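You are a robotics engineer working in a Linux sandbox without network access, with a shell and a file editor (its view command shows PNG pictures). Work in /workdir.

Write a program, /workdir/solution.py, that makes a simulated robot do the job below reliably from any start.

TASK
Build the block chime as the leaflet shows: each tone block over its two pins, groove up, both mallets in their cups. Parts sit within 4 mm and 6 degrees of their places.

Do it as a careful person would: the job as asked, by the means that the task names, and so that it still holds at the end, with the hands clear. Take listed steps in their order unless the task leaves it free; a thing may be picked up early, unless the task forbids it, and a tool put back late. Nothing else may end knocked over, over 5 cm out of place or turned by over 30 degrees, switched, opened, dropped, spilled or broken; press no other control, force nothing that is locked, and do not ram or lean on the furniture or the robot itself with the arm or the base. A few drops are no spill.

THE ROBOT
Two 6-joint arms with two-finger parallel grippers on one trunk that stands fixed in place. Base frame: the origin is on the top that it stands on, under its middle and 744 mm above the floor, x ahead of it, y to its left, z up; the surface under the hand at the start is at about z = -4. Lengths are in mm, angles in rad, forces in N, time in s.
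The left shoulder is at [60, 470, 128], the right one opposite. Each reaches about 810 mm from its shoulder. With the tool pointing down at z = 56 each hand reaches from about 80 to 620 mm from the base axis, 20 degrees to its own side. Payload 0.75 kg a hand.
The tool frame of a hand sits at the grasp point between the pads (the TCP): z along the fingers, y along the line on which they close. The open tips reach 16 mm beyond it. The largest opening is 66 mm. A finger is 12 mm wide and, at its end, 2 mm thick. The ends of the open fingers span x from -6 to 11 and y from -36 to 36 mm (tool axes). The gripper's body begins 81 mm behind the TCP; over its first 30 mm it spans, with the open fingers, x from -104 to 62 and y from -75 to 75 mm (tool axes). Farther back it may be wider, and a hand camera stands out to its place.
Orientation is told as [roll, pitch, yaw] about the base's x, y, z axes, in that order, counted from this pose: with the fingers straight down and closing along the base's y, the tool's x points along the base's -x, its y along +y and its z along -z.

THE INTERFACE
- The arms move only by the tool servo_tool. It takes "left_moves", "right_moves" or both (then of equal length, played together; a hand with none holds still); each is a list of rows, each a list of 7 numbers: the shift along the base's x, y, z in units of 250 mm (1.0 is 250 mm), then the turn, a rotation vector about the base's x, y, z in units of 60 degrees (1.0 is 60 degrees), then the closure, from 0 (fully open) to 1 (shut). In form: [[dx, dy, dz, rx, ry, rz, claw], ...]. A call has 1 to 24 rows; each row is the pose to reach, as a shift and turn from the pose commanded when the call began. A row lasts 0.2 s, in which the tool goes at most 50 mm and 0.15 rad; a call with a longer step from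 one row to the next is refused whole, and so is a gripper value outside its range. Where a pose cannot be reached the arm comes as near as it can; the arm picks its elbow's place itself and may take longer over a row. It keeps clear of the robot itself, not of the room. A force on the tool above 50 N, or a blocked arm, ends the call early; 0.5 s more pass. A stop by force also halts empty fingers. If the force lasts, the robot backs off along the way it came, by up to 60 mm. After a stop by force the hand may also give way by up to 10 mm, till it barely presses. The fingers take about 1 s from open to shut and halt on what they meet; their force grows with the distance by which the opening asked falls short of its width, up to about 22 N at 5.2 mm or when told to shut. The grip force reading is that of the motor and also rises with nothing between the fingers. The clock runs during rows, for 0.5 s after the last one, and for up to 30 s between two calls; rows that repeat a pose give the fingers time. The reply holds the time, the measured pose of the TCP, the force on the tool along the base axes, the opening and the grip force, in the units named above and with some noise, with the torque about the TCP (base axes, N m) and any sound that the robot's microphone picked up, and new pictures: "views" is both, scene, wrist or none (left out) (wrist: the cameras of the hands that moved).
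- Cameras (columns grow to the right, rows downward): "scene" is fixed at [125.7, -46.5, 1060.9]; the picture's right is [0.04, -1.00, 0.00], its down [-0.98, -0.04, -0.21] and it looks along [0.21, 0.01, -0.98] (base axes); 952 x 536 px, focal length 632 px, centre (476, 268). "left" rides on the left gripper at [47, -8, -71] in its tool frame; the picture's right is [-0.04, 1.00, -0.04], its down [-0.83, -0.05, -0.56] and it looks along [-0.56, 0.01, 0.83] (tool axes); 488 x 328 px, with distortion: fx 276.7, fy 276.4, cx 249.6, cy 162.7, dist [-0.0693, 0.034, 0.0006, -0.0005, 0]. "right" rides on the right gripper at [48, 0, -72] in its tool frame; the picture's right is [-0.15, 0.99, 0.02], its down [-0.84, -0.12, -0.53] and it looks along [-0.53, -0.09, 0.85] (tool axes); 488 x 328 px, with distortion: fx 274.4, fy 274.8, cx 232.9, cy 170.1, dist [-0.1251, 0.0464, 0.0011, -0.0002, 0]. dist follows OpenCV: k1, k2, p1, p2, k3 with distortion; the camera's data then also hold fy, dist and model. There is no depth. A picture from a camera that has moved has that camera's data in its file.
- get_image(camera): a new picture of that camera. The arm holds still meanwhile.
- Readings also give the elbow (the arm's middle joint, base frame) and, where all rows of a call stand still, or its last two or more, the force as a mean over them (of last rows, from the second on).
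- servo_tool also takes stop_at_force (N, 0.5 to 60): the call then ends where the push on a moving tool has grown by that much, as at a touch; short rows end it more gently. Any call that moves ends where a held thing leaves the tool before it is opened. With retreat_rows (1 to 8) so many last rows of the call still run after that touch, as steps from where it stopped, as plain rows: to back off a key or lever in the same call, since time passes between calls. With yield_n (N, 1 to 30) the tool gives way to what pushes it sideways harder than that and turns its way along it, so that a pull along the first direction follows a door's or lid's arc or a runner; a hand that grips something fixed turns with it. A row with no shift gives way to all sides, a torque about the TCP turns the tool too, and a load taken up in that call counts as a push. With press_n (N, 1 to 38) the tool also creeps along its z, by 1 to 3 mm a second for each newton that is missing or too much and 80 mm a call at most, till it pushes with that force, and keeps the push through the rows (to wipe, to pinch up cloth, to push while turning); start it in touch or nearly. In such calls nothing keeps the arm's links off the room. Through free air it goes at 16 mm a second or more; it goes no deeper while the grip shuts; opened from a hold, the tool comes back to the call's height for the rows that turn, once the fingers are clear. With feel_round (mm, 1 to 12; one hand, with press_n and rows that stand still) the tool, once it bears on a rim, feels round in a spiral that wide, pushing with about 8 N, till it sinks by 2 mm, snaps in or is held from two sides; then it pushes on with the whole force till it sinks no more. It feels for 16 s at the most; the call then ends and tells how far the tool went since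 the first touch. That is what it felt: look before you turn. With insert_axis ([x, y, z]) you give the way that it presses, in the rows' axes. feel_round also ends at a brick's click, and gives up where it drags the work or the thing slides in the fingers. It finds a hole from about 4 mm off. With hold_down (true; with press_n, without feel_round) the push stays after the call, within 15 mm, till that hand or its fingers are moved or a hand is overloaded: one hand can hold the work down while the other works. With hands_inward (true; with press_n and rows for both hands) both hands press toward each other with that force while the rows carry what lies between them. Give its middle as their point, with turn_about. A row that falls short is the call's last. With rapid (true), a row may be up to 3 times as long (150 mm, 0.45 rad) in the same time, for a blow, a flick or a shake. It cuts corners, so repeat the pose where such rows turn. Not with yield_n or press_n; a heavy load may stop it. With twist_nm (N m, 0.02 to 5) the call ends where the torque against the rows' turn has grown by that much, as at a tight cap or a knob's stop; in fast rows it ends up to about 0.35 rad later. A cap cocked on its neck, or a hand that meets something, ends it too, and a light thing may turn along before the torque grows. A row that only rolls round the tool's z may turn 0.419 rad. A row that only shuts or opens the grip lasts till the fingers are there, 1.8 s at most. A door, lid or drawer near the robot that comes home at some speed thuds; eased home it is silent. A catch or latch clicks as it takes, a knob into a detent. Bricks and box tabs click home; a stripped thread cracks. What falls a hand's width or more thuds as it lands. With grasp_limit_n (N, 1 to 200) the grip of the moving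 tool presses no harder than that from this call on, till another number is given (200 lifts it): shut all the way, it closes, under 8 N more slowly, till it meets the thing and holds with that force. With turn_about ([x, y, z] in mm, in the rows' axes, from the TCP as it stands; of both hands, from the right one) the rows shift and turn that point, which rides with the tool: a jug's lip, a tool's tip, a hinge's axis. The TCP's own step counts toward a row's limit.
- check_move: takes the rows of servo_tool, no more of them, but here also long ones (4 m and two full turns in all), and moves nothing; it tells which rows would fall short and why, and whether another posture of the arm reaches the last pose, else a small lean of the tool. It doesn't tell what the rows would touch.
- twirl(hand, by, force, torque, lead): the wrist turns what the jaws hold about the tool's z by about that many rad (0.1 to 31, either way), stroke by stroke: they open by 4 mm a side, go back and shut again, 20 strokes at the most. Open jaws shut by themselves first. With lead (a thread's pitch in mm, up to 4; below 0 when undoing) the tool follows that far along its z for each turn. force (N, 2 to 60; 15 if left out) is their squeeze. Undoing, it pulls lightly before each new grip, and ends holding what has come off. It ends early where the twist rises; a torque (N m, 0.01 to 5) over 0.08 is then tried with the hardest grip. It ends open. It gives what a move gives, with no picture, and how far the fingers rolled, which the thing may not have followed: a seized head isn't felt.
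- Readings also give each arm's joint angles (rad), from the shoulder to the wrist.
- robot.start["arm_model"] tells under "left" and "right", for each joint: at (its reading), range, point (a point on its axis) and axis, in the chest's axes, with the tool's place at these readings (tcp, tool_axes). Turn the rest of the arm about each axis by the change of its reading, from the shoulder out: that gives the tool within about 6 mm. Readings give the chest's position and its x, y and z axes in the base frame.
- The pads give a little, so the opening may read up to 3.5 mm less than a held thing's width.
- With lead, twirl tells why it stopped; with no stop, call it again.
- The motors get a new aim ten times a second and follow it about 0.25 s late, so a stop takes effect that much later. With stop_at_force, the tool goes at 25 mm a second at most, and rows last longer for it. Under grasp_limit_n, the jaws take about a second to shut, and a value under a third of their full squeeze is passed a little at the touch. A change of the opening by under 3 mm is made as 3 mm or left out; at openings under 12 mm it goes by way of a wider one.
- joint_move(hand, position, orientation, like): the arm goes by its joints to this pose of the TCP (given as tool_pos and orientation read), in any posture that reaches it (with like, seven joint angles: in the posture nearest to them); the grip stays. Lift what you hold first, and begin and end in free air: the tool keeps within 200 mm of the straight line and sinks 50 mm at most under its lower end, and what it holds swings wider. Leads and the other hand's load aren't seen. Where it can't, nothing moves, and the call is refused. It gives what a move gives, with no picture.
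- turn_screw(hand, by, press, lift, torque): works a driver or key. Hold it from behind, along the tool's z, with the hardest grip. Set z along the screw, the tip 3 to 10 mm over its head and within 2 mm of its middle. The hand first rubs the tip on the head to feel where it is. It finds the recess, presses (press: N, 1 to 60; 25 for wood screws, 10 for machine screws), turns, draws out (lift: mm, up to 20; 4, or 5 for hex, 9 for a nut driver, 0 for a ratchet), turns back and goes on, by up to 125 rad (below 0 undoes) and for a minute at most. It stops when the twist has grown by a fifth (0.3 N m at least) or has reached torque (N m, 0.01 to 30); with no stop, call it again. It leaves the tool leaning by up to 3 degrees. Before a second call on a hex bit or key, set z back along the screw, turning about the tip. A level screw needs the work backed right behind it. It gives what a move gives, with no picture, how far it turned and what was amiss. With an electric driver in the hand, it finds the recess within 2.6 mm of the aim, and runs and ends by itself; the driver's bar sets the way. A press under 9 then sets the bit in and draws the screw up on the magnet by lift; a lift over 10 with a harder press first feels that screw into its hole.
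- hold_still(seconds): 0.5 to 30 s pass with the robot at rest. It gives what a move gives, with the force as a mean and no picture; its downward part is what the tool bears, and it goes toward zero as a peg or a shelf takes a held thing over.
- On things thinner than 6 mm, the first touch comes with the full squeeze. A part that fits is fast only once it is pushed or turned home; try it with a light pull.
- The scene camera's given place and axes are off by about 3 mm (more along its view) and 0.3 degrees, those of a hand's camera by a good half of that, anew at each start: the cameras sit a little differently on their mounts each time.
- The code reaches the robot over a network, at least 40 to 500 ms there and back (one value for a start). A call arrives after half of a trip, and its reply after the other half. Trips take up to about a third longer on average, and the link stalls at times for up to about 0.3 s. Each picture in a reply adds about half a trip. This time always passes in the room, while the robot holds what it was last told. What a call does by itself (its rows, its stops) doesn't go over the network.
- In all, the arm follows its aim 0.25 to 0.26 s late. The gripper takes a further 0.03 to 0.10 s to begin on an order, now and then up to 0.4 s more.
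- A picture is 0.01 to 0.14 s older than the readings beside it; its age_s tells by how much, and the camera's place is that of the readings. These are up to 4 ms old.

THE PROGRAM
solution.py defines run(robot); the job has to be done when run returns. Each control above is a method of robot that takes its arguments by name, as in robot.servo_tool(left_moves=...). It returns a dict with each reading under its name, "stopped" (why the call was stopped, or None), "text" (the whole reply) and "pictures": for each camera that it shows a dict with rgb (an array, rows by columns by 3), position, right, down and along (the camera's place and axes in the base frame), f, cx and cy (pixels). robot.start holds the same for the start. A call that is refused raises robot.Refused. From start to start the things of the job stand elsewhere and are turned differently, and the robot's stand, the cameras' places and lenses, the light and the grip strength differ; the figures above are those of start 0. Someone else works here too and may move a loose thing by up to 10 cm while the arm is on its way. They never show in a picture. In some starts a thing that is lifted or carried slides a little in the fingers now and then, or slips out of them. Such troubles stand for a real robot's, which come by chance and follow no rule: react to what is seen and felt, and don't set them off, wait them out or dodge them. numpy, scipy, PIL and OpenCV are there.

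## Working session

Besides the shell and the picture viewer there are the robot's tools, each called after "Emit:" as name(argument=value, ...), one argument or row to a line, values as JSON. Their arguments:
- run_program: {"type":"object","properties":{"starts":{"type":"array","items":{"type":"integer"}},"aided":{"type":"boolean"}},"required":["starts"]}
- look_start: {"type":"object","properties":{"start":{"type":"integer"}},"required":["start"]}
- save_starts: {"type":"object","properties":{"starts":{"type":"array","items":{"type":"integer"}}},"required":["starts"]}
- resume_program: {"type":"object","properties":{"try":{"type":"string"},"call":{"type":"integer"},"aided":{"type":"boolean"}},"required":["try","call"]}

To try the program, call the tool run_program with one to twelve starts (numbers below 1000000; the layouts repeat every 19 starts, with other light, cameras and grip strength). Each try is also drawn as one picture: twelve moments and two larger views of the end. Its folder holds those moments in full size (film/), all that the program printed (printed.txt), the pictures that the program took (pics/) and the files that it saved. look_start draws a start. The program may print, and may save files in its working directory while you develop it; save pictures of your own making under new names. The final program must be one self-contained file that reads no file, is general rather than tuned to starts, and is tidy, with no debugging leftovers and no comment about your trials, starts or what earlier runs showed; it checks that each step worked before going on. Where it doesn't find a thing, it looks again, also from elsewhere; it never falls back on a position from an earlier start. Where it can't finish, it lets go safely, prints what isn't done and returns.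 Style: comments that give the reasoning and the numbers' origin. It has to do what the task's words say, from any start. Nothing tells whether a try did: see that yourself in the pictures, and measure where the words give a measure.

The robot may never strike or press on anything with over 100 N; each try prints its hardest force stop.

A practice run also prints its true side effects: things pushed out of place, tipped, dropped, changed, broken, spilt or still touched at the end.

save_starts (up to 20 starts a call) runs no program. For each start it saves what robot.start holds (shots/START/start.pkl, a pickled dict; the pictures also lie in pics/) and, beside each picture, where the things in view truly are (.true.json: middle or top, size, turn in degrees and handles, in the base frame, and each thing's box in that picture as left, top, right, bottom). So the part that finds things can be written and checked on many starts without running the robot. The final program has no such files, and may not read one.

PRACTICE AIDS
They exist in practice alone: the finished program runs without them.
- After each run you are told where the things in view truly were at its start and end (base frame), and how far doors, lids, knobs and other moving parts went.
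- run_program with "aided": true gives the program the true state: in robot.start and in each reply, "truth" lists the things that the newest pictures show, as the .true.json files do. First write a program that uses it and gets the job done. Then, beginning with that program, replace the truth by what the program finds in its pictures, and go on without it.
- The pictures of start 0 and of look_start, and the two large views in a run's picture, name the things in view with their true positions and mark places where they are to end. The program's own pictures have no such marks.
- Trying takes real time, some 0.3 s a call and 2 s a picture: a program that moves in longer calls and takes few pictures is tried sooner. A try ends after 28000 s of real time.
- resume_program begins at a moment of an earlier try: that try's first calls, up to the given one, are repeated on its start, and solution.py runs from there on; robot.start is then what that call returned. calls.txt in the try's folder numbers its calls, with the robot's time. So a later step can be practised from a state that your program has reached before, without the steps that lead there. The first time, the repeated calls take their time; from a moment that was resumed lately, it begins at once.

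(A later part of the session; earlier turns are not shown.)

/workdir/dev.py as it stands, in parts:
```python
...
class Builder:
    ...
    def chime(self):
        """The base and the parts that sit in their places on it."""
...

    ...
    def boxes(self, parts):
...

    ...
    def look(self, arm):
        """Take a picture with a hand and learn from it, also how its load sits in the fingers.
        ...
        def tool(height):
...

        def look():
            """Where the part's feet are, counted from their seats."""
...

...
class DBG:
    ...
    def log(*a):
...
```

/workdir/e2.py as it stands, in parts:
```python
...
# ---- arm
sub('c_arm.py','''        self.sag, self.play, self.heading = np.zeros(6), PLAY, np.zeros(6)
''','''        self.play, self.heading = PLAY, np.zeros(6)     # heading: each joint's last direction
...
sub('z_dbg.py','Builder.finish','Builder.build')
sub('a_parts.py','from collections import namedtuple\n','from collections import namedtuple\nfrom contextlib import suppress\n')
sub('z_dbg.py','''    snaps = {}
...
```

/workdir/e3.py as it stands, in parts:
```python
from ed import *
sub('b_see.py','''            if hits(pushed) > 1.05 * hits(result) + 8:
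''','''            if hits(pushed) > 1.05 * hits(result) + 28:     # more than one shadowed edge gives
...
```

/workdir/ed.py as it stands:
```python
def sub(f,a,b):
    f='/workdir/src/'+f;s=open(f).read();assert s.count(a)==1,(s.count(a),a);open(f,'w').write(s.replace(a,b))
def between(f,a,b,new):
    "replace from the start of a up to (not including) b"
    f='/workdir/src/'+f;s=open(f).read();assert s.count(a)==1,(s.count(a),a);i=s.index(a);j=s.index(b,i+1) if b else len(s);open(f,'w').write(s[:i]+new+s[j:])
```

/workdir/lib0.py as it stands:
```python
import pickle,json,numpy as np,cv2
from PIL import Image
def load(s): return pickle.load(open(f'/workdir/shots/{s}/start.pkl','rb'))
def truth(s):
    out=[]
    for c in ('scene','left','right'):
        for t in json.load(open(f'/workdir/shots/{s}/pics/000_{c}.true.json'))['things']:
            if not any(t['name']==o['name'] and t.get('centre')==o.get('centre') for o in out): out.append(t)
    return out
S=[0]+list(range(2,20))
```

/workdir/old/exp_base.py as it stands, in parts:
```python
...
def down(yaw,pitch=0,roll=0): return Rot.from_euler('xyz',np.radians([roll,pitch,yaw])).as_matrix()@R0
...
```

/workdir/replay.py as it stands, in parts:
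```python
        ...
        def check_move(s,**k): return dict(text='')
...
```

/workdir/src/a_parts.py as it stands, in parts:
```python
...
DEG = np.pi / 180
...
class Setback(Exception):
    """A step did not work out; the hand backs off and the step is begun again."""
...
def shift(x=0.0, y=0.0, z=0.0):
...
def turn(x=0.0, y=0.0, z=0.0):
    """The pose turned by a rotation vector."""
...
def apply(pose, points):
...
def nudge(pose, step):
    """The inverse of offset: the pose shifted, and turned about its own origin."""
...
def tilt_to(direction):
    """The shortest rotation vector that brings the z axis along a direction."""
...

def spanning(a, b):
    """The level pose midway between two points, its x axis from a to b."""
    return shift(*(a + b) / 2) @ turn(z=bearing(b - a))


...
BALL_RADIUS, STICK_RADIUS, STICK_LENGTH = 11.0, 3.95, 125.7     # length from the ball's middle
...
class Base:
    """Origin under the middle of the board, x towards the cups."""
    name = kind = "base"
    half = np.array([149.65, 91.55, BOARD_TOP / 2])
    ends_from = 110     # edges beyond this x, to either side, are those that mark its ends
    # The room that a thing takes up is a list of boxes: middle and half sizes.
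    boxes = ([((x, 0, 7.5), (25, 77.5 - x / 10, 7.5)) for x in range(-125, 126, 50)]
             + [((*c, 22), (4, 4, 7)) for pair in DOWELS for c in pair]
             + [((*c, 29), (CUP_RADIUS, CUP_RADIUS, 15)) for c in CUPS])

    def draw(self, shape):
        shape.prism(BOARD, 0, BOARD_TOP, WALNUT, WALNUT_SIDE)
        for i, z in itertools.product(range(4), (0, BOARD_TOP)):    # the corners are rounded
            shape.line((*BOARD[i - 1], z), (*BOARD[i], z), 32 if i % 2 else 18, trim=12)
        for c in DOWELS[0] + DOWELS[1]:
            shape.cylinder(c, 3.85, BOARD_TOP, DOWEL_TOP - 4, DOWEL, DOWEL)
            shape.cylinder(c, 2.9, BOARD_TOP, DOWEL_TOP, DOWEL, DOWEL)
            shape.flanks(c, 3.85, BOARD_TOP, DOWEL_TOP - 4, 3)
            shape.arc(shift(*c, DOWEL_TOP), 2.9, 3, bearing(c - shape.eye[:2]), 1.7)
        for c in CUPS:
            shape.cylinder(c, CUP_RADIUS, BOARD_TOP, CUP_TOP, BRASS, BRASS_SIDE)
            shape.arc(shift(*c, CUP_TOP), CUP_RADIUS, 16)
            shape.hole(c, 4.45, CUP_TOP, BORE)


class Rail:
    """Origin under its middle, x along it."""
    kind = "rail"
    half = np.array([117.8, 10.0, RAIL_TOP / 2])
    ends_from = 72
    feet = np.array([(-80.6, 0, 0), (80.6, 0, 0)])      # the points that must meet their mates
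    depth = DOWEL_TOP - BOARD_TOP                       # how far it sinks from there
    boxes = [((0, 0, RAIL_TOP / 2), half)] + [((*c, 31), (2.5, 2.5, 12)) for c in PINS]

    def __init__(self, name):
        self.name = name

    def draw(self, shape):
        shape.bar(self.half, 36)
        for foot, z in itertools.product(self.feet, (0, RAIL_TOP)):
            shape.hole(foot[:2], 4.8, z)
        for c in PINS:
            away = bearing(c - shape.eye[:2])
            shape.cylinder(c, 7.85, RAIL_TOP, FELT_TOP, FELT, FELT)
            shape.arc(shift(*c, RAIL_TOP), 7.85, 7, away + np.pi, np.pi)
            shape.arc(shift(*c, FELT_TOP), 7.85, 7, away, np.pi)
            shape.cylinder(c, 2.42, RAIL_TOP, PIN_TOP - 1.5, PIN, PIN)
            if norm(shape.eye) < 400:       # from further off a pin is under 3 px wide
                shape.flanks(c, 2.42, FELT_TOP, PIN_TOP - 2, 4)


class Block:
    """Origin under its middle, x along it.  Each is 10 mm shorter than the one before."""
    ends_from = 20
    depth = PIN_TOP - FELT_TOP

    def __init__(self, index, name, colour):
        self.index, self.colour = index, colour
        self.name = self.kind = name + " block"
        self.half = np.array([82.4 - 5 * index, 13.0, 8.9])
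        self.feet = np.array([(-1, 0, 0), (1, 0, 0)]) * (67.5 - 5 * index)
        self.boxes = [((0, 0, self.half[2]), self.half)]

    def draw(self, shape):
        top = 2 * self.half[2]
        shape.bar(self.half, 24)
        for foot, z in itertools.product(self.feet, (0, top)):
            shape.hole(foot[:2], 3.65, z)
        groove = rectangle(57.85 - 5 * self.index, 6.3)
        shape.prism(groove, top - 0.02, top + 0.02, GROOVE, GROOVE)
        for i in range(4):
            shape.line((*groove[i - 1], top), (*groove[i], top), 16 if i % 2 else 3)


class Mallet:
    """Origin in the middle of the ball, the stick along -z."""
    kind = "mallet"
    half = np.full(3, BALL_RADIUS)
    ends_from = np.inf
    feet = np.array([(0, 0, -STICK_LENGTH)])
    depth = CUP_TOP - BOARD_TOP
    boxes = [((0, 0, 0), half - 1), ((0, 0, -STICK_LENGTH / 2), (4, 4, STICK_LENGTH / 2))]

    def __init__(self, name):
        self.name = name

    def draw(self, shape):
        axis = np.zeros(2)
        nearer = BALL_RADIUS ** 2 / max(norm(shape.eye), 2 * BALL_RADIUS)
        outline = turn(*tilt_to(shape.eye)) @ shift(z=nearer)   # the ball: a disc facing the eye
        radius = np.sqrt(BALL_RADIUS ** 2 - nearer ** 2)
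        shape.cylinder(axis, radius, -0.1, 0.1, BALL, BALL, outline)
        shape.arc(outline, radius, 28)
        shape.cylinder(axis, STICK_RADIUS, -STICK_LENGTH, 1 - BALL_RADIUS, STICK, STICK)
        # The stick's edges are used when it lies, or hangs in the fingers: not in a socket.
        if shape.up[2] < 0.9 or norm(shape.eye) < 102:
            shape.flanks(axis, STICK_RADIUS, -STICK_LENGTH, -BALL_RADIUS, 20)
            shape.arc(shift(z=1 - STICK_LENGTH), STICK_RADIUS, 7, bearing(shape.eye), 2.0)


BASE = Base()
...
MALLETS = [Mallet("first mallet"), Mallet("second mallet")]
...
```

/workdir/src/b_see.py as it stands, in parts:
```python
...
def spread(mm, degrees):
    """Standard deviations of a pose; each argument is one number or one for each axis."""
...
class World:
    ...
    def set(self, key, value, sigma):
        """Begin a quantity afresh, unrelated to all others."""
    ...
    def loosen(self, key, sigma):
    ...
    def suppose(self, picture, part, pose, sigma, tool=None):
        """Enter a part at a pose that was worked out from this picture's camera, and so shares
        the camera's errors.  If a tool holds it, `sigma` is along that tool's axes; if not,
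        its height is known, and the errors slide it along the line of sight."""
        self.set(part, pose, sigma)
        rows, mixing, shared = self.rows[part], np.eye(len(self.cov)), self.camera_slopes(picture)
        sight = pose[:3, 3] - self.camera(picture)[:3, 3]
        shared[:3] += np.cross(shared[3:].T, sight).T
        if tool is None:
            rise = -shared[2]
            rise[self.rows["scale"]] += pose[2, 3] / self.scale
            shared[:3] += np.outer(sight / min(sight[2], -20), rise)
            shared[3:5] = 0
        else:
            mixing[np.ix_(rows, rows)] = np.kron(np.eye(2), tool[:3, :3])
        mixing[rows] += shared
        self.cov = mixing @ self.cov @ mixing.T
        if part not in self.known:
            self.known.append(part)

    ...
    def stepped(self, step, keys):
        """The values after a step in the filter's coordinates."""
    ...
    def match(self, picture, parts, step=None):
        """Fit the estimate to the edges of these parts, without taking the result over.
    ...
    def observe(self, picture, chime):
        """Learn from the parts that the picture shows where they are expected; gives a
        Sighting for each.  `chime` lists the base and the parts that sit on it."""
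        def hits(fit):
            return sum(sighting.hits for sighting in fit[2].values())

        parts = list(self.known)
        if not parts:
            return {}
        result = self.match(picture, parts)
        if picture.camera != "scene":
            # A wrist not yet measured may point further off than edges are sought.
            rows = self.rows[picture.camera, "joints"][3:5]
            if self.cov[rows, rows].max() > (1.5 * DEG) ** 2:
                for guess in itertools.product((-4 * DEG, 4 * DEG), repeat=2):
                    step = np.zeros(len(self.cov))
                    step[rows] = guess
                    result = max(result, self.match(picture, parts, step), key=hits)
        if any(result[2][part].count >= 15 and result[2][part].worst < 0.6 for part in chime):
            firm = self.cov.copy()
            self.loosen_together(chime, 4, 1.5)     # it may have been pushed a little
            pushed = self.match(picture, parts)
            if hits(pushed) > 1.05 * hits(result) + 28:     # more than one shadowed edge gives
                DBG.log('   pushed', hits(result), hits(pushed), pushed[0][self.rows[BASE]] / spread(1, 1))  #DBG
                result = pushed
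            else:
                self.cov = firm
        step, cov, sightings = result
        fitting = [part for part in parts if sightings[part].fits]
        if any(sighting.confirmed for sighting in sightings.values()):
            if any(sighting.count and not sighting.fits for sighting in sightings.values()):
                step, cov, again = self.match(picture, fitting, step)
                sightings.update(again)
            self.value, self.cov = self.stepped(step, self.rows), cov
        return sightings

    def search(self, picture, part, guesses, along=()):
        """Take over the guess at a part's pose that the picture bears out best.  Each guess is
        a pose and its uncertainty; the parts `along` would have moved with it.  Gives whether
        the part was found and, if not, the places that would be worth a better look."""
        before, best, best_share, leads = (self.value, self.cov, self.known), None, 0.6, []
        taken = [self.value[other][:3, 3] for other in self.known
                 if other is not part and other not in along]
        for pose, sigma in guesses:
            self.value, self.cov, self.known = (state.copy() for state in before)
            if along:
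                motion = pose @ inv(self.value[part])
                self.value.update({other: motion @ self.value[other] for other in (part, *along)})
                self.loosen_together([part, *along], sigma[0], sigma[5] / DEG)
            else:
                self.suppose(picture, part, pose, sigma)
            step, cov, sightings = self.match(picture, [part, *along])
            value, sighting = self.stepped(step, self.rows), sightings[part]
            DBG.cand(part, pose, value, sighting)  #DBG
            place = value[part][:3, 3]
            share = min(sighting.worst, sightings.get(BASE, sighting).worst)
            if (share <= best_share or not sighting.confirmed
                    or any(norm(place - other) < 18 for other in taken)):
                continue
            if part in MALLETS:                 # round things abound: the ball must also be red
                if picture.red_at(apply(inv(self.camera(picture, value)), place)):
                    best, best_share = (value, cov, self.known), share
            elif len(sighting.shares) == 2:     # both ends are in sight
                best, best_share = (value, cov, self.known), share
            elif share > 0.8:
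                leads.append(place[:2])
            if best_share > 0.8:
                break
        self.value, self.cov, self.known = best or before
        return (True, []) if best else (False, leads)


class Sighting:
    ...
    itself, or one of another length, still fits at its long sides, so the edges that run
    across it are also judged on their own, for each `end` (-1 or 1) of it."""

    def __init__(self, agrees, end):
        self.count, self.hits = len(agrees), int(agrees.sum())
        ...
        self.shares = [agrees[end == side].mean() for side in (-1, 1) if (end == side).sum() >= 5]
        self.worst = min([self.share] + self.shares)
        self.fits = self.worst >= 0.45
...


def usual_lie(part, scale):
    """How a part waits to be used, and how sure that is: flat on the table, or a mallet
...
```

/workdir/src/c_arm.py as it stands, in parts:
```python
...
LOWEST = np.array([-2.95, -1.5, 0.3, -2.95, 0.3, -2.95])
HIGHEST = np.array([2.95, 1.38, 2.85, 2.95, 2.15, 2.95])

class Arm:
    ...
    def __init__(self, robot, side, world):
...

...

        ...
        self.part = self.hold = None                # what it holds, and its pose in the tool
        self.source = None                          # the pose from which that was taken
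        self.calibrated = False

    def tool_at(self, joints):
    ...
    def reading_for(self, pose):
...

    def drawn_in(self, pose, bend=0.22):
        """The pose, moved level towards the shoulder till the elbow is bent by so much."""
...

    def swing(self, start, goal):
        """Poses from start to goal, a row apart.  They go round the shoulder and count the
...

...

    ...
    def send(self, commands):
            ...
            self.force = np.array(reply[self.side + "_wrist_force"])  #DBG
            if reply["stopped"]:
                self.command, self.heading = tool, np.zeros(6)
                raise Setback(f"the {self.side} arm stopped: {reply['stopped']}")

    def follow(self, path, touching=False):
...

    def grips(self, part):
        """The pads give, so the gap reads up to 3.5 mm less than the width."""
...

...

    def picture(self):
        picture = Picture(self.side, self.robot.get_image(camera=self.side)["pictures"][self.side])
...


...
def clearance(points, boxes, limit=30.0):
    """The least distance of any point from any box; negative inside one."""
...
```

View /workdir/v/m1.png

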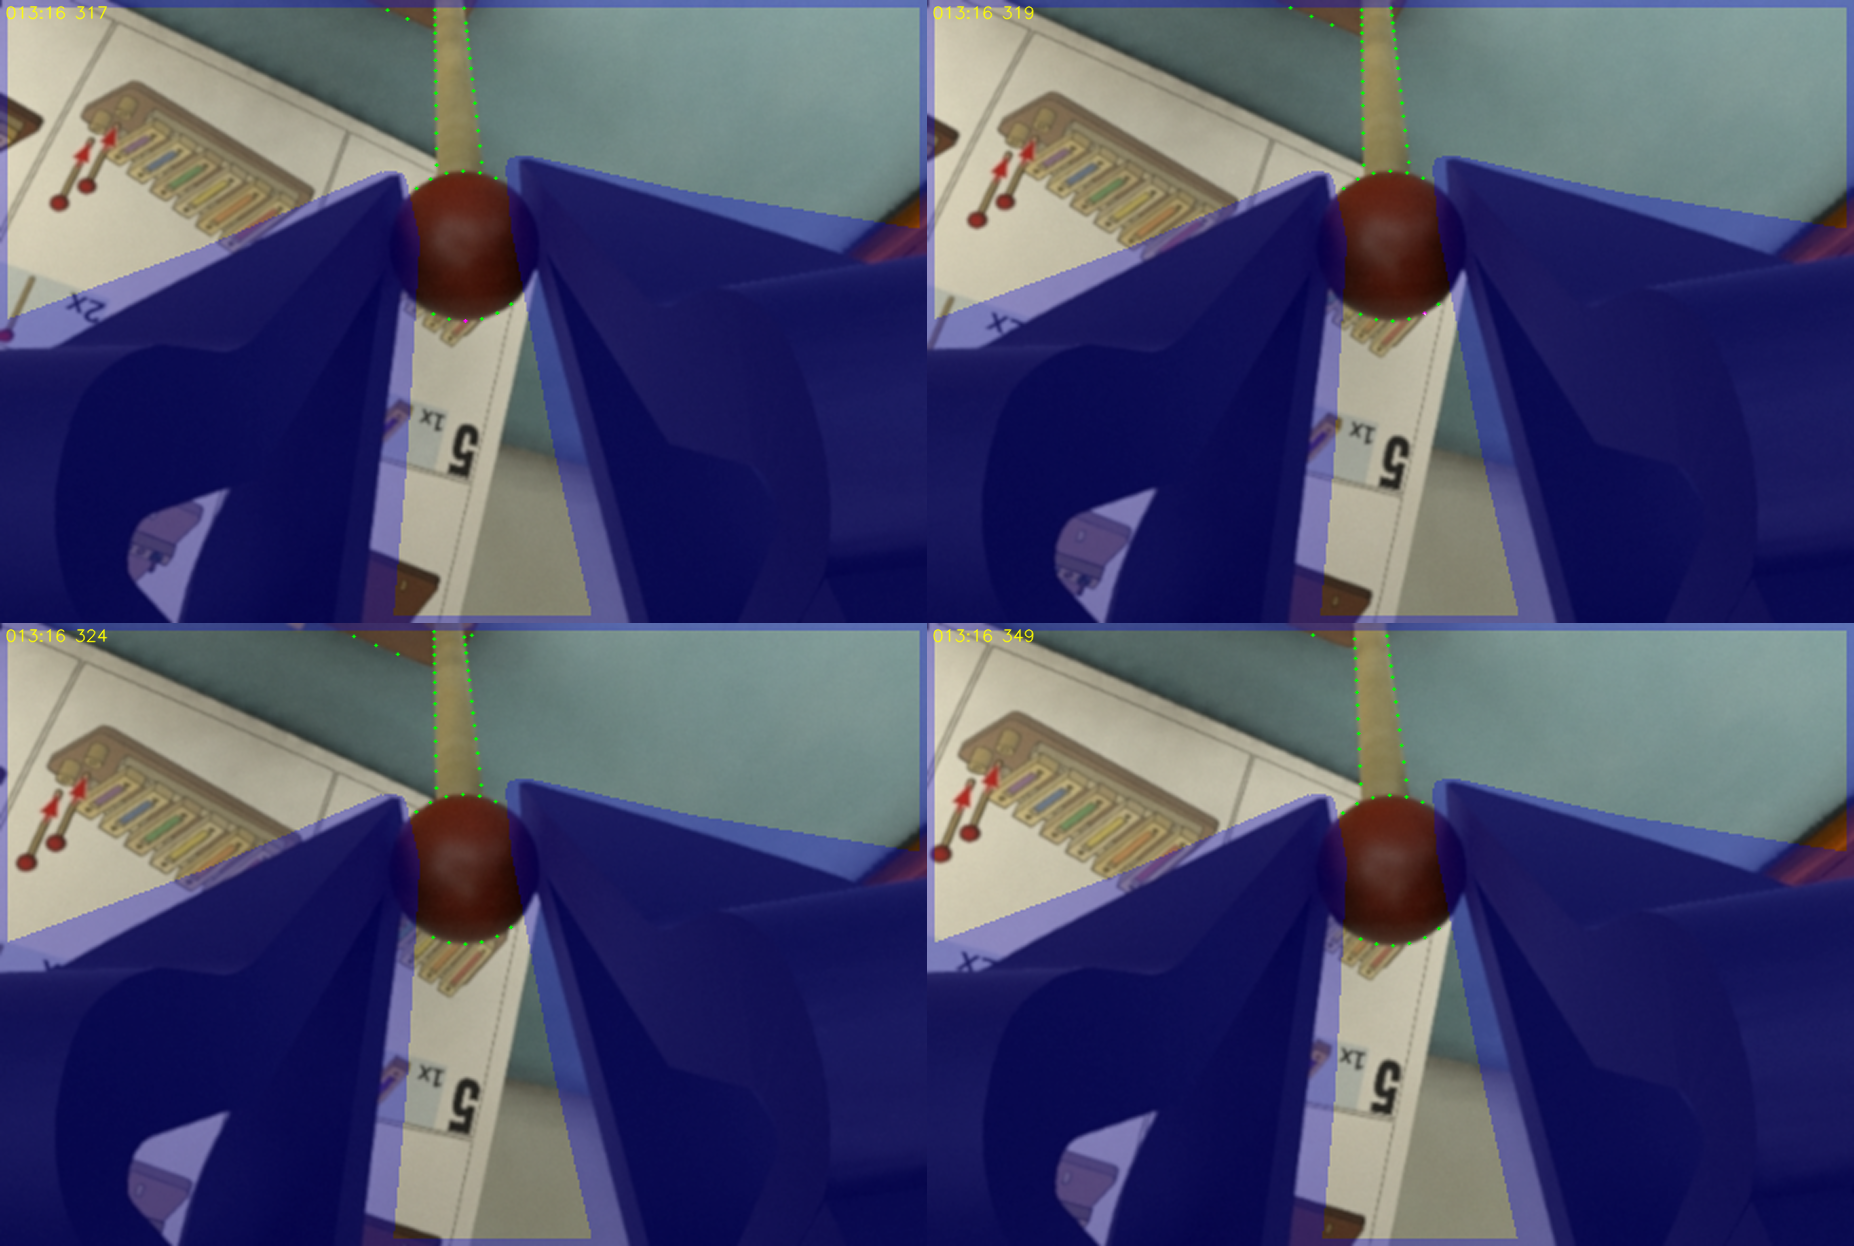

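```bash
cd /workdir && export OMP_NUM_THREADS=1 && for d in runs/00[3-9]* runs/01[23]*; do [ -f $d/log.txt ] && grep -H -E "SETBACK" $d/log.txt | grep -v -E "not seen|not found|no hand" | cut -c6-170 | sed 's/.log.txt//' | head -5; done; cat runs/013_start13/printed.txt | head -30 | cut -c1-300
```

```text
012_start0:[25] SETBACK the right arm stopped: stopped in row 4 (right hand): the held thing left the tool; the commanded pose is now the measured one
012_start0:[457] SETBACK the left arm stopped: stopped in row 3 (left hand): the held thing left the tool; the commanded pose is now the measured one
012_start15:[185] SETBACK a finger met something beside the orange block
012_start15:[214] SETBACK the orange block is not where the right hand can take it
012_start6:[177] SETBACK the orange block is not where the left hand can take it
013_start12:[277] SETBACK the red block is not where the left hand can take it
013_start12:[435] SETBACK a finger met something beside the green block
013_start12:[444] SETBACK the right arm stopped: stopped in row 24 (right hand): the force on the tool passed its limit at 50 N (the readings are from after 
013_start13:[64] SETBACK the right arm stopped: stopped in row 9 (right hand): the held thing left the tool; the commanded pose is now the measured one
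013_start14:[212] SETBACK a finger met something beside the green block
013_start14:[225] SETBACK a finger met something beside the green block
013_start14:[238] SETBACK a finger met something beside the green block
013_start14:[251] SETBACK a finger met something beside the green block
013_start16:[377] SETBACK the first mallet does not go in
013_start16:[382] SETBACK the right arm stopped: stopped in row 4 (right hand): the force on the tool passed its limit at 59 N (the readings are from after t
013_start16:[390] SETBACK the right arm stopped: stopped in row 2 (right hand): the force on the tool passed its limit at 61 N (the readings are from after t
013_start9:[267] SETBACK the left arm stopped: stopped in row 6 (left hand): the force on the tool passed its limit at 50 N (the readings are from after the 
013_start9:[287] SETBACK the left arm stopped: stopped in row 4 (left hand): the force on the tool passed its limit at 50 N (the readings are from after the 
Stopped, as the first rail was not found.  Not done: first rail, red block, orange block, yellow block, green block, blue block, purple block, first mallet, second mallet.
[344] END calls 344 pics 157 real s 750.44 cpu 154.33
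```

```bash
cd /workdir && export OMP_NUM_THREADS=1 && cat > /tmp/a.py <<'E'
import sys;sys.path.insert(0,'/workdir')
import pickle,glob,numpy as np,dev
from dev import *
np.set_printoptions(precision=2,suppress=True,linewidth=200)
first=True
for d in sorted(glob.glob('/workdir/runs/01[23]_*')):
    start,calls=pickle.load(open(d+'/rec.pkl','rb'))[:2];m=0
    for i,(n,k,r) in enumerate(calls):
        if n=='servo_tool' and isinstance(r,dict) and 'out of reach' in r['text']:
            s='right' if 'right_moves' in k else 'left';m+=1
            if first: print(r['text']);print(r.keys());first=False
            if m<3: print(d[-12:],i+1,s,len(k[s+'_moves']),np.array(r[s+'_tool_pos']),np.array(r[s+'_joint angles']),[l.split('can:')[-1][:230] for l in r['text'].splitlines() if 'out of reach' in l])
    print(d[-12:],m)
E
python /tmp/a.py
```

```text
time_s: 490.1
left_tool_pos: [333.1, 494.3, 283.5]
left_orientation: [-0.068, -0.014, 0.007]
left_wrist_force: [4.8, 0.0, 2.4]
left_moment: [0.05, -0.17, -0.01]
left_finger_gap: 66.0
left_grasp_force: 0.1
left_joint angles: [-0.138, -0.271, 0.0, 1.674, 0.07, 1.733, -0.122]
left_elbow: [38.0, 467.1, 432.9]
right_tool_pos: [66.3, -320.2, 61.7]
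right_orientation: [-0.014, -0.455, -0.792]
right_wrist_force: [-1.0, 0.6, 2.3]
right_moment: [-0.18, 0.0, -0.06]
right_finger_gap: 41.0
right_grasp_force: 0.1
right_joint angles: [1.817, -0.227, 0.0, 2.494, -0.223, 1.286, 2.717]
right_elbow: [61.8, -478.9, 433.9]
right hand out of reach, approached as far as the arm can: row 4 (row 4: the arm would meet the robot's body; short by 11.0 mm and 0.0 rad)
right joints allow a turn about the tool's z of: [0.349, -5.76]
chest position: [0.1, 0.2, 127.9]
chest axes: [[1.0, 0.0, 0.0], [0.0, 1.0, 0.0], [0.0, 0.0, 1.0]]
dict_keys(['stopped', 'text', 'time_s', 'left_tool_pos', 'left_orientation', 'left_wrist_force', 'left_moment', 'left_finger_gap', 'left_grasp_force', 'left_joint angles', 'left_elbow', 'right_tool_pos', 'right_orientation', 'right_wrist_force', 'right_moment', 'right_finger_gap', 'right_grasp_force', 'right_joint angles', 'right_elbow', 'right hand out of reach, approached as far as the arm can', "right joints allow a turn about the tool's z of", 'chest position', 'chest axes', 'pictures'])
s/012_start0 391 right 6 [  66.3 -320.2   61.7] [ 1.82 -0.23  0.    2.49 -0.22  1.29  2.72] [" row 4 (row 4: the arm would meet the robot's body; short by 11.0 mm and 0.0 rad)"]
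s/012_start0 1
/012_start15 0
/012_start18 0
s/012_start3 0
s/012_start5 0
s/012_start6 354 left 14 [347.6  -6.6 123.9] [ 1.03  1.01  0.    0.26 -0.01  1.95 -1.93] [' row 9 (row 9: the arm is stretched; short by 4.0 mm and 0.052 rad)']
s/012_start6 358 left 24 [304.   65.7 266. ] [ 1.03  0.68  0.    0.41 -0.01  2.2  -1.68] [' row 5 (row 5: joint 5 at its end (1 is at the shoulder); short by 18.0 mm and 0.0 rad)']
s/012_start6 2
/013_start10 302 left 24 [219.1  -2.8 269.8] [ 1.25  0.76  0.    0.23 -0.    2.16  1.25] [' row 7 (row 7: joint 5 at its end (1 is at the shoulder); short by 4.0 mm and 0.0 rad)']
/013_start10 320 left 24 [ 56.2 -29.2 267.8] [1.58 0.72 0.   0.3  0.   2.12 1.58] [' row 6 (row 6: joint 5 at its end (1 is at the shoulder); short by 18.0 mm and 0.0 rad)']
/013_start10 3
/013_start11 0
/013_start12 425 right 18 [364.8 -16.3 190.9] [ 1.01  0.91  0.    0.24 -0.1   2.   -1.13] [' row 3 (row 3: the arm is stretched; short by 5.0 mm and 0.087 rad)']
/013_start12 427 right 18 [365.7 -19.5 191.7] [ 1.01  0.91  0.    0.23 -0.1   2.01 -1.01] [' row 2 (row 2: the arm is stretched; short by 10.0 mm and 0.14 rad)']
/013_start12 11
/013_start13 0
/013_start14 202 right 20 [273.5  25.8 191.8] [1.16 0.87 0.   0.31 0.   1.99 1.03] [' row 14 (row 14: the arm is stretched; short by 3.0 mm and 0.0 rad)']
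/013_start14 204 right 8 [274.3  24.8 194.7] [1.16 0.9  0.   0.24 0.   2.03 1.03] [' row 1 (row 1: the arm is stretched; short by 17.0 mm and 0.0 rad)']
/013_start14 37
/013_start16 0
/013_start18 0
s/013_start4 0
s/013_start6 0
s/013_start7 0
s/013_start8 0
s/013_start9 159 left 24 [210.2 -10.3 274.9] [ 1.29  0.73  0.    0.26 -0.06  2.11 -0.28] [' row 7 (row 7: joint 5 at its end (1 is at the shoulder); short by 5.0 mm and 0.0 rad)']
s/013_start9 172 left 24 [ 44.4 -29.7 273. ] [ 1.62  0.75  0.    0.23 -0.06  2.15  0.09] [' row 6 (row 6: joint 5 at its end (1 is at the shoulder); short by 24.0 mm and 0.052 rad)']
s/013_start9 209
```

```bash
cd /workdir && export OMP_NUM_THREADS=1 && for d in runs/01[23]*; do echo ${d##*/} $(grep -A14 -E "PICK .*mallet" $d/log.txt | grep gap | tr -s ' ' | tr '\n' ' '); done; W=150 ./lg 013:6 372 400 "move|cand"; W=150 ./lg 013:10 360 385 "move|cand"; cat t_find.py t_plan.py
```

```text
012_start0 [542] gap 19.90 22.82 [571] gap 19.90 22.82
012_start15 [390] gap 17.90 21.12 [414] gap 18.10 21.12
012_start18
012_start3 [341] gap 19.60 22.92 [366] gap 19.60 22.92
012_start5 [351] gap 20.60 23.69 [375] gap 20.40 23.69
012_start6
013_start10 [351] gap 19.90 23.59 [385] gap 20.60 23.59
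013_start11 [313] gap 19.40 23.41 [340] gap 20.30 23.42
013_start12 [562] gap 19.20 22.37 [589] gap 18.60 22.37
013_start13
013_start14
013_start16 [313] gap 19.20 22.03
013_start18
013_start4
013_start6 [431] gap 17.70 20.45
013_start7 [391] gap 18.90 22.04 [420] gap 18.50 22.04
013_start8 [418] gap 17.60 20.66 [452] gap 17.60 20.66
013_start9
[375] travel right (385.5,-214.9,165.7 y0.4 t0.7) room 18.00 ends 30.00 30.00 1 165.75
[377] look right bas:124/128 1ra:21/28 2ra:18/21 red:6/6 ora:46/46 yel:48/48 gre:75/75 blu:100/100 pur:92/92
[377] travel right (445.5,-214.5,145.7 y0.4 t0.7) room 18.00 ends 30.00 30.00 1 145.75
[379] look right bas:42/42 2ra:21/25 ora:11/11 yel:47/47 gre:47/47 blu:71/71 pur:65/65
[379] PLACED purple block (433.7,-214.5,34.3 y0.5 t0.1) [-0.83 -1. 0.39 -0.83 -0.64 0.22] True
[379] PICK second mallet right (292.7,-344.3,121.3 y0.1 t0.0) cost 0.03 grasp (0.9,0.5,4.0 y30.0 t0.0) open 34.45
[379] travel right (250.3,-368.9,165.3 y30.1 t0.0) room 10.43 ends 30.00 22.43 3 200.00
[381] look right bas:121/123 1ra:4/9![0.6] 2ra:4/6 red:21/21 ora:52/54 yel:77/79 gre:100/100 blu:100/100 pur:98/98 2ma:16/27
[381] travel right (293.4,-343.7,158.0 y30.1 t0.0) room 7.33 ends 28.57 22.43 1 158.00
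[383] look right bas:97/98 1ra:2/5![0.4] 2ra:5/6 gre:15/15 blu:45/45 pur:83/83 1ma:4/17! 2ma:13/28
[383] travel right (222.1,-382.2,215.0 y28.4 t0.0) room 15.28 ends 21.51 30.00 1 215.00
[385] look right bas:122/125 1ra:4/10! 2ra:1/5! red:40/41 ora:63/64 yel:79/85 gre:97/97 blu:98/98 pur:97/97 1ma:11/19 2ma:18/27
[385] PICK second mallet right (292.5,-344.1,121.9 y0.1 t0.0) cost 0.03 grasp (0.9,0.5,4.0 y30.0 t0.0) open 34.45
[385] travel right (250.1,-368.7,165.9 y30.1 t0.0) room 12.08 ends 30.00 24.08 1 165.95
[387] look right bas:118/119 1ra:2/9![0.4] 2ra:4/6 red:5/6 ora:39/39 yel:73/76 gre:97/97 blu:100/100 pur:98/98 2ma:18/27
[387] travel right (293.4,-343.6,157.9 y30.1 t0.0) room 5.94 ends 24.61 23.01 1 157.88
[389] look right bas:98/98 1ra:2/5![0.4] 2ra:5/6 gre:14/14 blu:43/43 pur:81/81 1ma:2/15! 2ma:14/28
[389] travel right (222.1,-382.1,215.0 y28.4 t0.0) room 14.22 ends 21.14 30.00 1 215.00
[391] look right bas:125/126 1ra:3/10![0.6] 2ra:4/5 red:44/45 ora:63/64 yel:81/87 gre:97/97 blu:98/98 pur:97/97 1ma:17/18 2ma:20/28
[391] PICK second mallet right (292.5,-344.1,121.8 y0.1 t0.0) cost 0.03 grasp (0.9,0.5,4.0 y30.0 t0.0) open 34.45
[391] travel right (250.1,-368.6,165.8 y30.1 t0.0) room 12.56 ends 30.00 24.56 1 165.82
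[393] look right bas:116/118 1ra:1/9![0.2] 2ra:5/5 red:9/9 ora:43/43 yel:73/75 gre:96/96 blu:99/99 pur:98/98 2ma:16/27
[393] travel right (293.3,-343.6,157.8 y30.1 t0.0) room 6.22 ends 24.25 23.01 1 157.81
[395] look right bas:97/98 1ra:3/5[0.6] 2ra:5/5 gre:15/15 blu:43/43 pur:81/81 1ma:2/15! 2ma:13/28
[395] travel right (222.1,-382.1,215.0 y28.4 t0.0) room 16.27 ends 22.51 30.00 1 215.00
[397] look right bas:122/125 1ra:5/10 2ra:2/5! red:41/43 ora:62/63 yel:81/86 gre:97/97 blu:98/98 pur:97/97 1ma:20/20 2ma:20/28
[397] PICK second mallet right (292.5,-344.0,121.7 y0.1 t0.0) cost 0.03 grasp (0.9,0.5,4.0 y30.0 t0.0) open 34.45
[397] travel right (250.1,-368.6,165.7 y30.1 t0.0) room 12.91 ends 30.00 24.91 1 165.71
[399] look right bas:117/119 1ra:6/9 2ra:3/5[0.6] red:12/12 ora:47/47 yel:76/79 gre:99/99 blu:98/98 pur:98/98 2ma:18/27
[399] travel right (293.4,-343.5,157.7 y30.1 t0.0) room 7.24 ends 26.58 23.01 1 157.67
[361] probe F [4.2 2.3 2.3]
[362] look bas:22/23 2ra:14/15 yel:23/23 gre:59/59 blu:62/62 pur:53/53 1ma:23/28 hold (0.2,0.3,-2.7 y0.3 t2.9) d [-0.18 -0.04 0.26 -0.1 -0.04 -0. ]
[362] feet [-0.61 0.01 -8.32]
[366] travel right (446.2,-285.3,214.9 y19.6 t2.9) room 18.00 ends 29.63 30.00 1 214.90
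[368] look right bas:31/33 1ra:1/1 2ra:11/15![0.43] ora:4/4 yel:34/34 gre:42/42 blu:60/60 pur:71/71 1ma:28/28
[368] travel right (399.1,-302.0,214.9 y19.6 t2.9) room 18.00 ends 30.00 30.00 1 214.90
[370] look right bas:73/95 1ra:13/14 2ra:6/13![0.43] yel:24/24 gre:33/33 blu:46/46 pur:98/102[1.0, 0.56] 1ma:5/28!
[370] PLACED first mallet (469.2,-277.1,149.9 y20.0 t0.1) [ 2.49 1.36 -1.75] True
[370] SETBACK the first mallet is not seen in its place
[372] travel left (330.0,500.0,280.0 y0.0 t0.0) room 18.00 ends 30.00 30.00 3 283.22
[373] travel right (396.8,-311.2,215.0 y25.3 t0.0) room 18.00 ends 30.00 30.00 1 215.00
[375] look right bas:47/61 1ra:8/12 2ra:2/10![0.14] ora:1/1 yel:19/19 gre:25/25 blu:53/53 pur:98/101[1.0, 0.67] 1ma:4/28!
[375] travel left (330.0,500.0,280.0 y0.0 t0.0) room 18.00 ends 30.00 30.00 3 280.00
[376] PICK second mallet right (256.1,-363.0,140.0 y0.2 t0.1) cost 0.05 grasp (0.9,0.5,4.0 y30.0 t0.0) open 37.59
[376] travel right (213.7,-387.6,184.0 y30.2 t0.1) room 18.00 ends 30.00 30.00 3 214.67
[378] look right bas:103/121 1ra:2/7! 2ra:1/5![0.2] red:5/5 ora:34/35 yel:67/70 gre:97/98 blu:99/100 pur:102/102 2ma:20/27
[378] travel right (256.9,-362.5,176.0 y30.2 t0.0) room 8.52 ends 30.00 20.52 1 176.04
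[380] look right bas:85/101 1ra:3/5[0.6] 2ra:0/5![0.0] yel:1/2 gre:24/24 blu:57/57 pur:100/100 2ma:26/28
[385] gap 20.60 23.59
import sys,time
from dev import *
from lib0 import load,truth,S
def tname(p): return 'chime base' if p is BASE else 'pinned rail' if p in RAILS else 'mallet' if p in MALLETS else p.name.split()[0]+' grooved tone block'
if __name__=='__main__':
  ss=[int(a) for a in sys.argv[1:] if a!='v'];DBG.verbose='v' in sys.argv
  for s in ss:
    st=load(s);tr=truth(s);w=World();pic=Picture('scene',st['pictures']['scene']);t0=time.time();out=[];DBG.lines=[]
    for p in PARTS:
        lie,sg=usual_lie(p,w.scale);ok=w.search(pic,p,[(x,sg) for x in likely_places(pic,w.camera(pic),p,lie,w.scale)])[0]
        ts=[t for t in tr if t['name']==tname(p)]
        if ok and ts:
            e=min(norm(w.value[p][:2,3]-t['centre'][:2]) for t in ts);out.append(f'{e:.0f}' if e<16 else f'WRONG({p.name},{e:.0f})')
        else: out.append('?' if ok else '-'+p.name.replace('first ','').replace('second ','')[:3])
    t1=time.time();L=find_leaflets(pic,w.camera(pic))
    print(s,' '.join(out),f"s {w.scale:.3f}/{[t['size'][0]/299.3 for t in tr if t['name']=='chime base'][0]:.3f} {t1-t0:.0f}+{time.time()-t1:.0f}s",[l[12:] for l in DBG.lines if 'leaflet' in l],[(round(t['centre'][0]-t['size'][1]/2),t['centre'][1],t['size'][0]) for t in tr if t['name']=='leaflet'],flush=True)
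import sys,time
from dev import *
from lib0 import load,truth,S
from t_find import tname
class R:
    Refused=KeyError
    def check_move(s,**k): return dict(text='')
def setup(s):
    r=R();r.start=load(s);b=Builder(r);w=b.world;tr=truth(s)
    for k in (s+19,s-19):
        try: tr+=[t for t in truth(k) if not any(t['name']==u['name'] and norm(np.subtract(t['centre'][:2],u['centre'][:2]))<20 for u in tr)]
        except Exception: pass
    sc=[t for t in tr if t['name']=='chime base'][0]['size'][0]/299.3;w.value['scale'][0]=sc
    for p in PARTS:
        ts=[t for t in tr if t['name']==tname(p)]
        if not ts: print('no',p.name);continue
        t=ts[0];tr.remove(t);lie,sg=usual_lie(p,sc);w.set(p,shift(*t['centre'][:2])@turn(z=t['yaw']*DEG)@lie,sg);w.known.append(p)
    for t in tr:
        if t['name']=='leaflet':
            W=t['size'][0];half=np.array([.39*W,W/2+5,40]);b.leaflets.append((shift(*t['centre'][:2])@turn(z=(t['yaw']+90)*DEG)@shift(-t['size'][1]/2)@turn(y=-55*DEG)@shift(half[0],0,-40),half))
    return b
if __name__=='__main__':
  for s in [int(a) for a in sys.argv[1:]] or S:
   for flip in (0,1):
    b=setup(s);w=b.world;out=[];t0=time.time()
    if flip: w.value[BASE]=w.value[BASE]@turn(z=np.pi)
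    while b.open_places():
        parts,n=b.open_places()[0];goal=b.seats(parts[0])[n]
        plan,p=min([(b.plan(b.arms,p,w.value[p],goal),p) for p in parts],key=lambda e:e[0][0])
        f=lambda pl:f"{pl[1].side[0]}{pl[0]:.0f}" if pl.arm else 'X'
        o=f(plan)
        if plan[0]>9:
            spot=shift(250,0);o+='>'+f(b.plan(b.arms,p,w.value[p],shift(z=30)@spot))+f(b.plan(b.arms,p,shift(z=30)@spot,goal))
        out.append(o.ljust(8));w.value[p]=goal
    print(str(s).rjust(2),flip,' '.join(out),f'{time.time()-t0:.0f}s')
```

```bash
cd /workdir && export OMP_NUM_THREADS=1 && cp -r src old/src_013 && cat > /tmp/e.py <<'E'
import sys;sys.path.insert(0,'/workdir')
from ed import *
# ---------------- a_parts
sub('a_parts.py','''def spanning(a, b):''','''def withdrawn(tool, distance):
    """A tool pose, drawn back as nearly straight up as the plane of its pads allows."""
    way = (0, 0, 1) - tool[2, 1] * tool[:3, 1]
    return shift(*distance * way / norm(way)) @ tool


def levelled(tool):
    """A tool pose, turned about its origin to point straight down."""
    return nudge(tool, np.r_[0, 0, 0, -tilt_to(-tool[:3, 2])])


def spanning(a, b):''')
sub('a_parts.py','''    # The room that a thing takes up''','''    rolls = ()          # degrees about its x axis at which it may come to lie after a fall
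    # The room that a thing takes up''')
sub('a_parts.py','''    ends_from = 72
''','''    ends_from, rolls = 72, (0, 90)
''')
sub('a_parts.py','''    ends_from = 20
''','''    ends_from, rolls = 20, (0, 90, 180)
''')
sub('a_parts.py','''    ends_from = np.inf
''','''    ends_from, rolls = np.inf, (87,)
''')
# ---------------- b_see
sub('b_see.py','''        the camera's errors.  If a tool holds it, `sigma` is along that tool's axes; if not,
        its height is known, and the errors slide it along the line of sight."""''','''        the camera's errors.  If a tool holds it, `sigma` is along that tool's axes; if not,
        its height is given, and the errors slide it along the line of sight."""''')
sub('b_see.py','''            shared[:3] += np.outer(sight / min(sight[2], -20), rise)
''','''            mixing[rows[:3], rows[2]] = sight / min(sight[2], -20)
            shared[:3] += np.outer(mixing[rows[:3], rows[2]], rise)
''')
between('b_see.py','''        if picture.camera != "scene":
            # A wrist not yet''','''        if any(result[2][part].count >= 15''','''        # A wrist not yet measured may point further off than edges are sought.
        rows = self.rows[picture.camera, "joints"][3:5]
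        if self.cov[rows, rows].max() > (1.5 * DEG) ** 2:
            for guess in itertools.product((-4 * DEG, 4 * DEG), repeat=2):
                step = np.zeros(len(self.cov))
                step[rows] = guess
                result = max(result, self.match(picture, parts, step), key=hits)
''')
sub('b_see.py','''        """Learn from the parts that the picture shows where they are expected; gives a
''','''        """Learn from the parts that a hand's picture shows where they are expected; gives a
''')
sub('b_see.py','''            self.value, self.cov = self.stepped(step, self.rows), cov
        return sightings
''','''            self.value, self.cov = self.stepped(step, self.rows), cov
        for mallet in set(MALLETS) & set(parts):
            if sightings[mallet].count:
                self.loosen(mallet, spread(1, 0))       # it stands loosely in its socket
        return sightings
''')
between('b_see.py','''    def search(self, picture, part, guesses, along=()):''','''        for pose, sigma in guesses:''','''    def search(self, picture, part, guesses, taken, along=()):
        """Take over the guess at a part's pose that the picture bears out best, outside the
        boxes `taken`.  Each guess is a pose and its uncertainty; the parts `along` would have
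        moved with it.  Gives whether it was found, and the places worth a better look."""
        before, best, best_share, leads = (self.value, self.cov, self.known), None, 0.68, []
''')
sub('b_see.py','''            place = value[part][:3, 3]
''','''            place = apply(value[part], part.boxes[0][0] if part is not BASE else (0, 0, 0))
''')
sub('b_see.py','''            if (share <= best_share or not sighting.confirmed
                    or any(norm(place - other) < 18 for other in taken)):
''','''            if share <= best_share or not sighting.confirmed or clearance(place[None], taken) < 5:
''')
sub('b_see.py','''        return (True, []) if best else (False, leads)
''','''        return (True, [self.value[part][:2, 3]]) if best else (False, leads)
''')
between('b_see.py','''    across it are also judged on their own''','''        self.worst = min(''','''    across it are also judged on their own, for each `end` (-1 or 1) of it; an end with few
    points in sight gets the benefit of the doubt."""

    def __init__(self, agrees, end):
        self.count, self.hits = len(agrees), int(agrees.sum())
        self.share = self.hits / max(self.count, 1)
        ends = [agrees[end == side] for side in (-1, 1)]
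        self.shares = [(each.sum() + 1.5) / (len(each) + 1.5) for each in ends if len(each) >= 5]
''')
between('b_see.py','''def usual_lie(part, scale):''',None,'''def resting(part, degrees, scale):
    """The pose of a part that is rolled so far about its x axis and touches the table."""
    roll, (middle, half) = turn(x=degrees * DEG), np.multiply(part.boxes[0], scale)
    return shift(z=abs(roll[2, :3]) @ half) @ roll @ shift(z=-middle[2])


def lies(part, scale, fallen):
    """How a part may lie, and how sure each way is.  It waits flat on the table, or a mallet
    upright in its holder, whose floor is 5 mm thick.  Once fallen it may be on another face,
    and may lean on something or lie on top of the chime."""
    flat = spread((4, 4, 0.3), (0.1, 0.1, 3))
    if part in MALLETS:
        yield shift(z=(STICK_LENGTH + 5) * scale), spread((4, 4, 1.5), (2, 2, 1))
    else:
        yield np.eye(4), flat
    if fallen:
        for roll in filter(None, part.rolls):
            yield resting(part, roll, scale), flat
        for height, roll in itertools.product((10, 42), part.rolls):
            yield shift(z=height) @ resting(part, roll, scale), spread((5, 5, 12), (7, 7, 3))


''')
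# ---------------- c_arm
sub('c_arm.py','2.95, 2.15, 2.95])','2.95, 2.1, 2.95])')
between('c_arm.py','''    def drawn_in(self, pose, bend=0.22):''','''    def swing(self''','''    def drawn_in(self, pose, bend=0.29):
        """The pose, moved level towards the shoulder till the elbow is bent by so much and the
        wrist is off its stop."""
        inward = self.shoulder[:2] - pose[:2, 3]
        for _ in range(int((norm(inward) - 200) / 3)):
            joints = self.reading_for(pose)
            if joints[2] > bend and joints[4] < HIGHEST[4]:
                break
            pose = shift(*3 * inward / norm(inward)) @ pose
        return pose

''')
sub('c_arm.py','''            if reply["stopped"]:
                self.command, self.heading = tool, np.zeros(6)
                raise Setback(f"the {self.side} arm stopped: {reply['stopped']}")
''','''            if reply["stopped"] or "out of reach" in reply["text"]:     # the call ended early
                self.command, self.heading = tool, np.zeros(6)
                raise Setback(f"the {self.side} arm {reply['stopped'] or 'fell short'}")
''')
between('c_arm.py','''    def grips(self, part):''','''    def picture(self):''','''    def grips(self, width):
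        """The pads give, so the gap reads up to 3.5 mm less than the width."""
        return -5 < self.gap - width < 3

    def allows(self, path):
        """Whether the robot would take the tool that way without fouling itself."""
        path = path[::-(len(path) // 24 + 1)][::-1]
        reply = self.robot.check_move(**self.rows(self.tool_at(self.reading_for(p)) for p in path))
        if "would fall short" in reply["text"]: DBG.log('   check', reply['text'][:300])  #DBG
        return "would fall short" not in reply["text"]

    def can_descend_to(self, goal):
        above = self.drawn_in(shift(z=200 - goal[2, 3]) @ goal, 0.5)
        return self.allows([self.drawn_in(pose) for pose in self.swing(self.pose(), above)] + [goal])

''')
sub('c_arm.py','''        self.source = None                          # the pose from which that was taken
''','''        self.source = self.width = None             # where that came from, and how wide it is
''')
E
python /tmp/e.py && grep -n "^def skin" -B3 -A3 src/c_arm.py | head; python - <<'E'
import pickle
start,calls=pickle.load(open('/workdir/runs/014_start18/rec.pkl','rb'))[:2]
seen=set()
for n,k,r in calls:
    if n=='check_move' and isinstance(r,dict):
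        t=r['text'][:25]
        if t not in seen: seen.add(t);print(r['text'][:400]);print()
E
```

```text
188-
189-# -------------------------------------------------------------------------- clearances
190-
191:def skin(middle, half, spacing=12):
192-    """Points on the surface of a box."""
193-    grid = np.array(list(itertools.product(
194-        *[np.linspace(-1, 1, int(2 * h / spacing) + 2) for h in half])))
right hand would fall short: row 18, 19, 20, 21, 22, 23 (row 18: the arm would meet the robot's body; short by 9.0 mm and 0.0 rad; no clear posture reaches the last pose from here)

every row is in reach
```

```bash
cd /workdir && diff -rq old/src_013 src; grep -n "usual_lie\|grips(\|allows(\|def lies\|def withdrawn\|can_descend" src/*.py *.py | grep -v "^dev.py\|^final.py\|^solution.py"
```

```text
Files old/src_013/a_parts.py and src/a_parts.py differ
Files old/src_013/b_see.py and src/b_see.py differ
Files old/src_013/c_arm.py and src/c_arm.py differ
src/a_parts.py:71:def withdrawn(tool, distance):
src/b_see.py:468:def lies(part, scale, fallen):
src/c_arm.py:164:    def grips(self, width):
src/c_arm.py:168:    def allows(self, path):
src/c_arm.py:175:    def can_descend_to(self, goal):
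src/c_arm.py:177:        return self.allows([self.drawn_in(pose) for pose in self.swing(self.pose(), above)] + [goal])
src/d_job.py:215:        lie, sigma = usual_lie(part, world.scale)
src/d_job.py:342:            if min(costs) < best.cost and (not near_robot or arm.allows(tool)):
src/d_job.py:411:        if not arm.grips(part):
src/d_job.py:567:            if arm.part and not arm.grips(arm.part):    # it fell, from about here
e1.py:36:between('b_see.py','''    def search(self''','''def usual_lie''','''    def search(self, picture, part, guesses, along=()):
e2.py:98:        lie, sigma = usual_lie(part, world.scale)
e2.py:253:            if arm.part and not arm.grips(arm.part):    # it fell, from about here
t1.py:92:between('b_see.py',"def usual_lie(part, scale):",None,'''def usual_lie(part, scale):
t1.py:127:sub('c_arm.py',"""    def allows(self, goal):""","""    def spread_fingers(self):
t1.py:132:    def grips(self, part):
t1.py:136:    def allows(self, goal):""")
t1.py:176:        lie, sigma = usual_lie(part, world.scale)
t1.py:233:            lie = usual_lie(part, world.scale)[0]
t1.py:256:sub('d_job.py',"if abs(arm.gap - 2 * part.half[1] * world.scale) > 4:","if not arm.grips(part):")
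t1.py:319:            if arm.part and not arm.grips(arm.part):
t_find.py:10:        lie,sg=usual_lie(p,w.scale);ok=w.search(pic,p,[(x,sg) for x in likely_places(pic,w.camera(pic),p,lie,w.scale)])[0]
t_plan.py:17:        t=ts[0];tr.remove(t);lie,sg=usual_lie(p,sc);w.set(p,shift(*t['centre'][:2])@turn(z=t['yaw']*DEG)@lie,sg);w.known.append(p)
```

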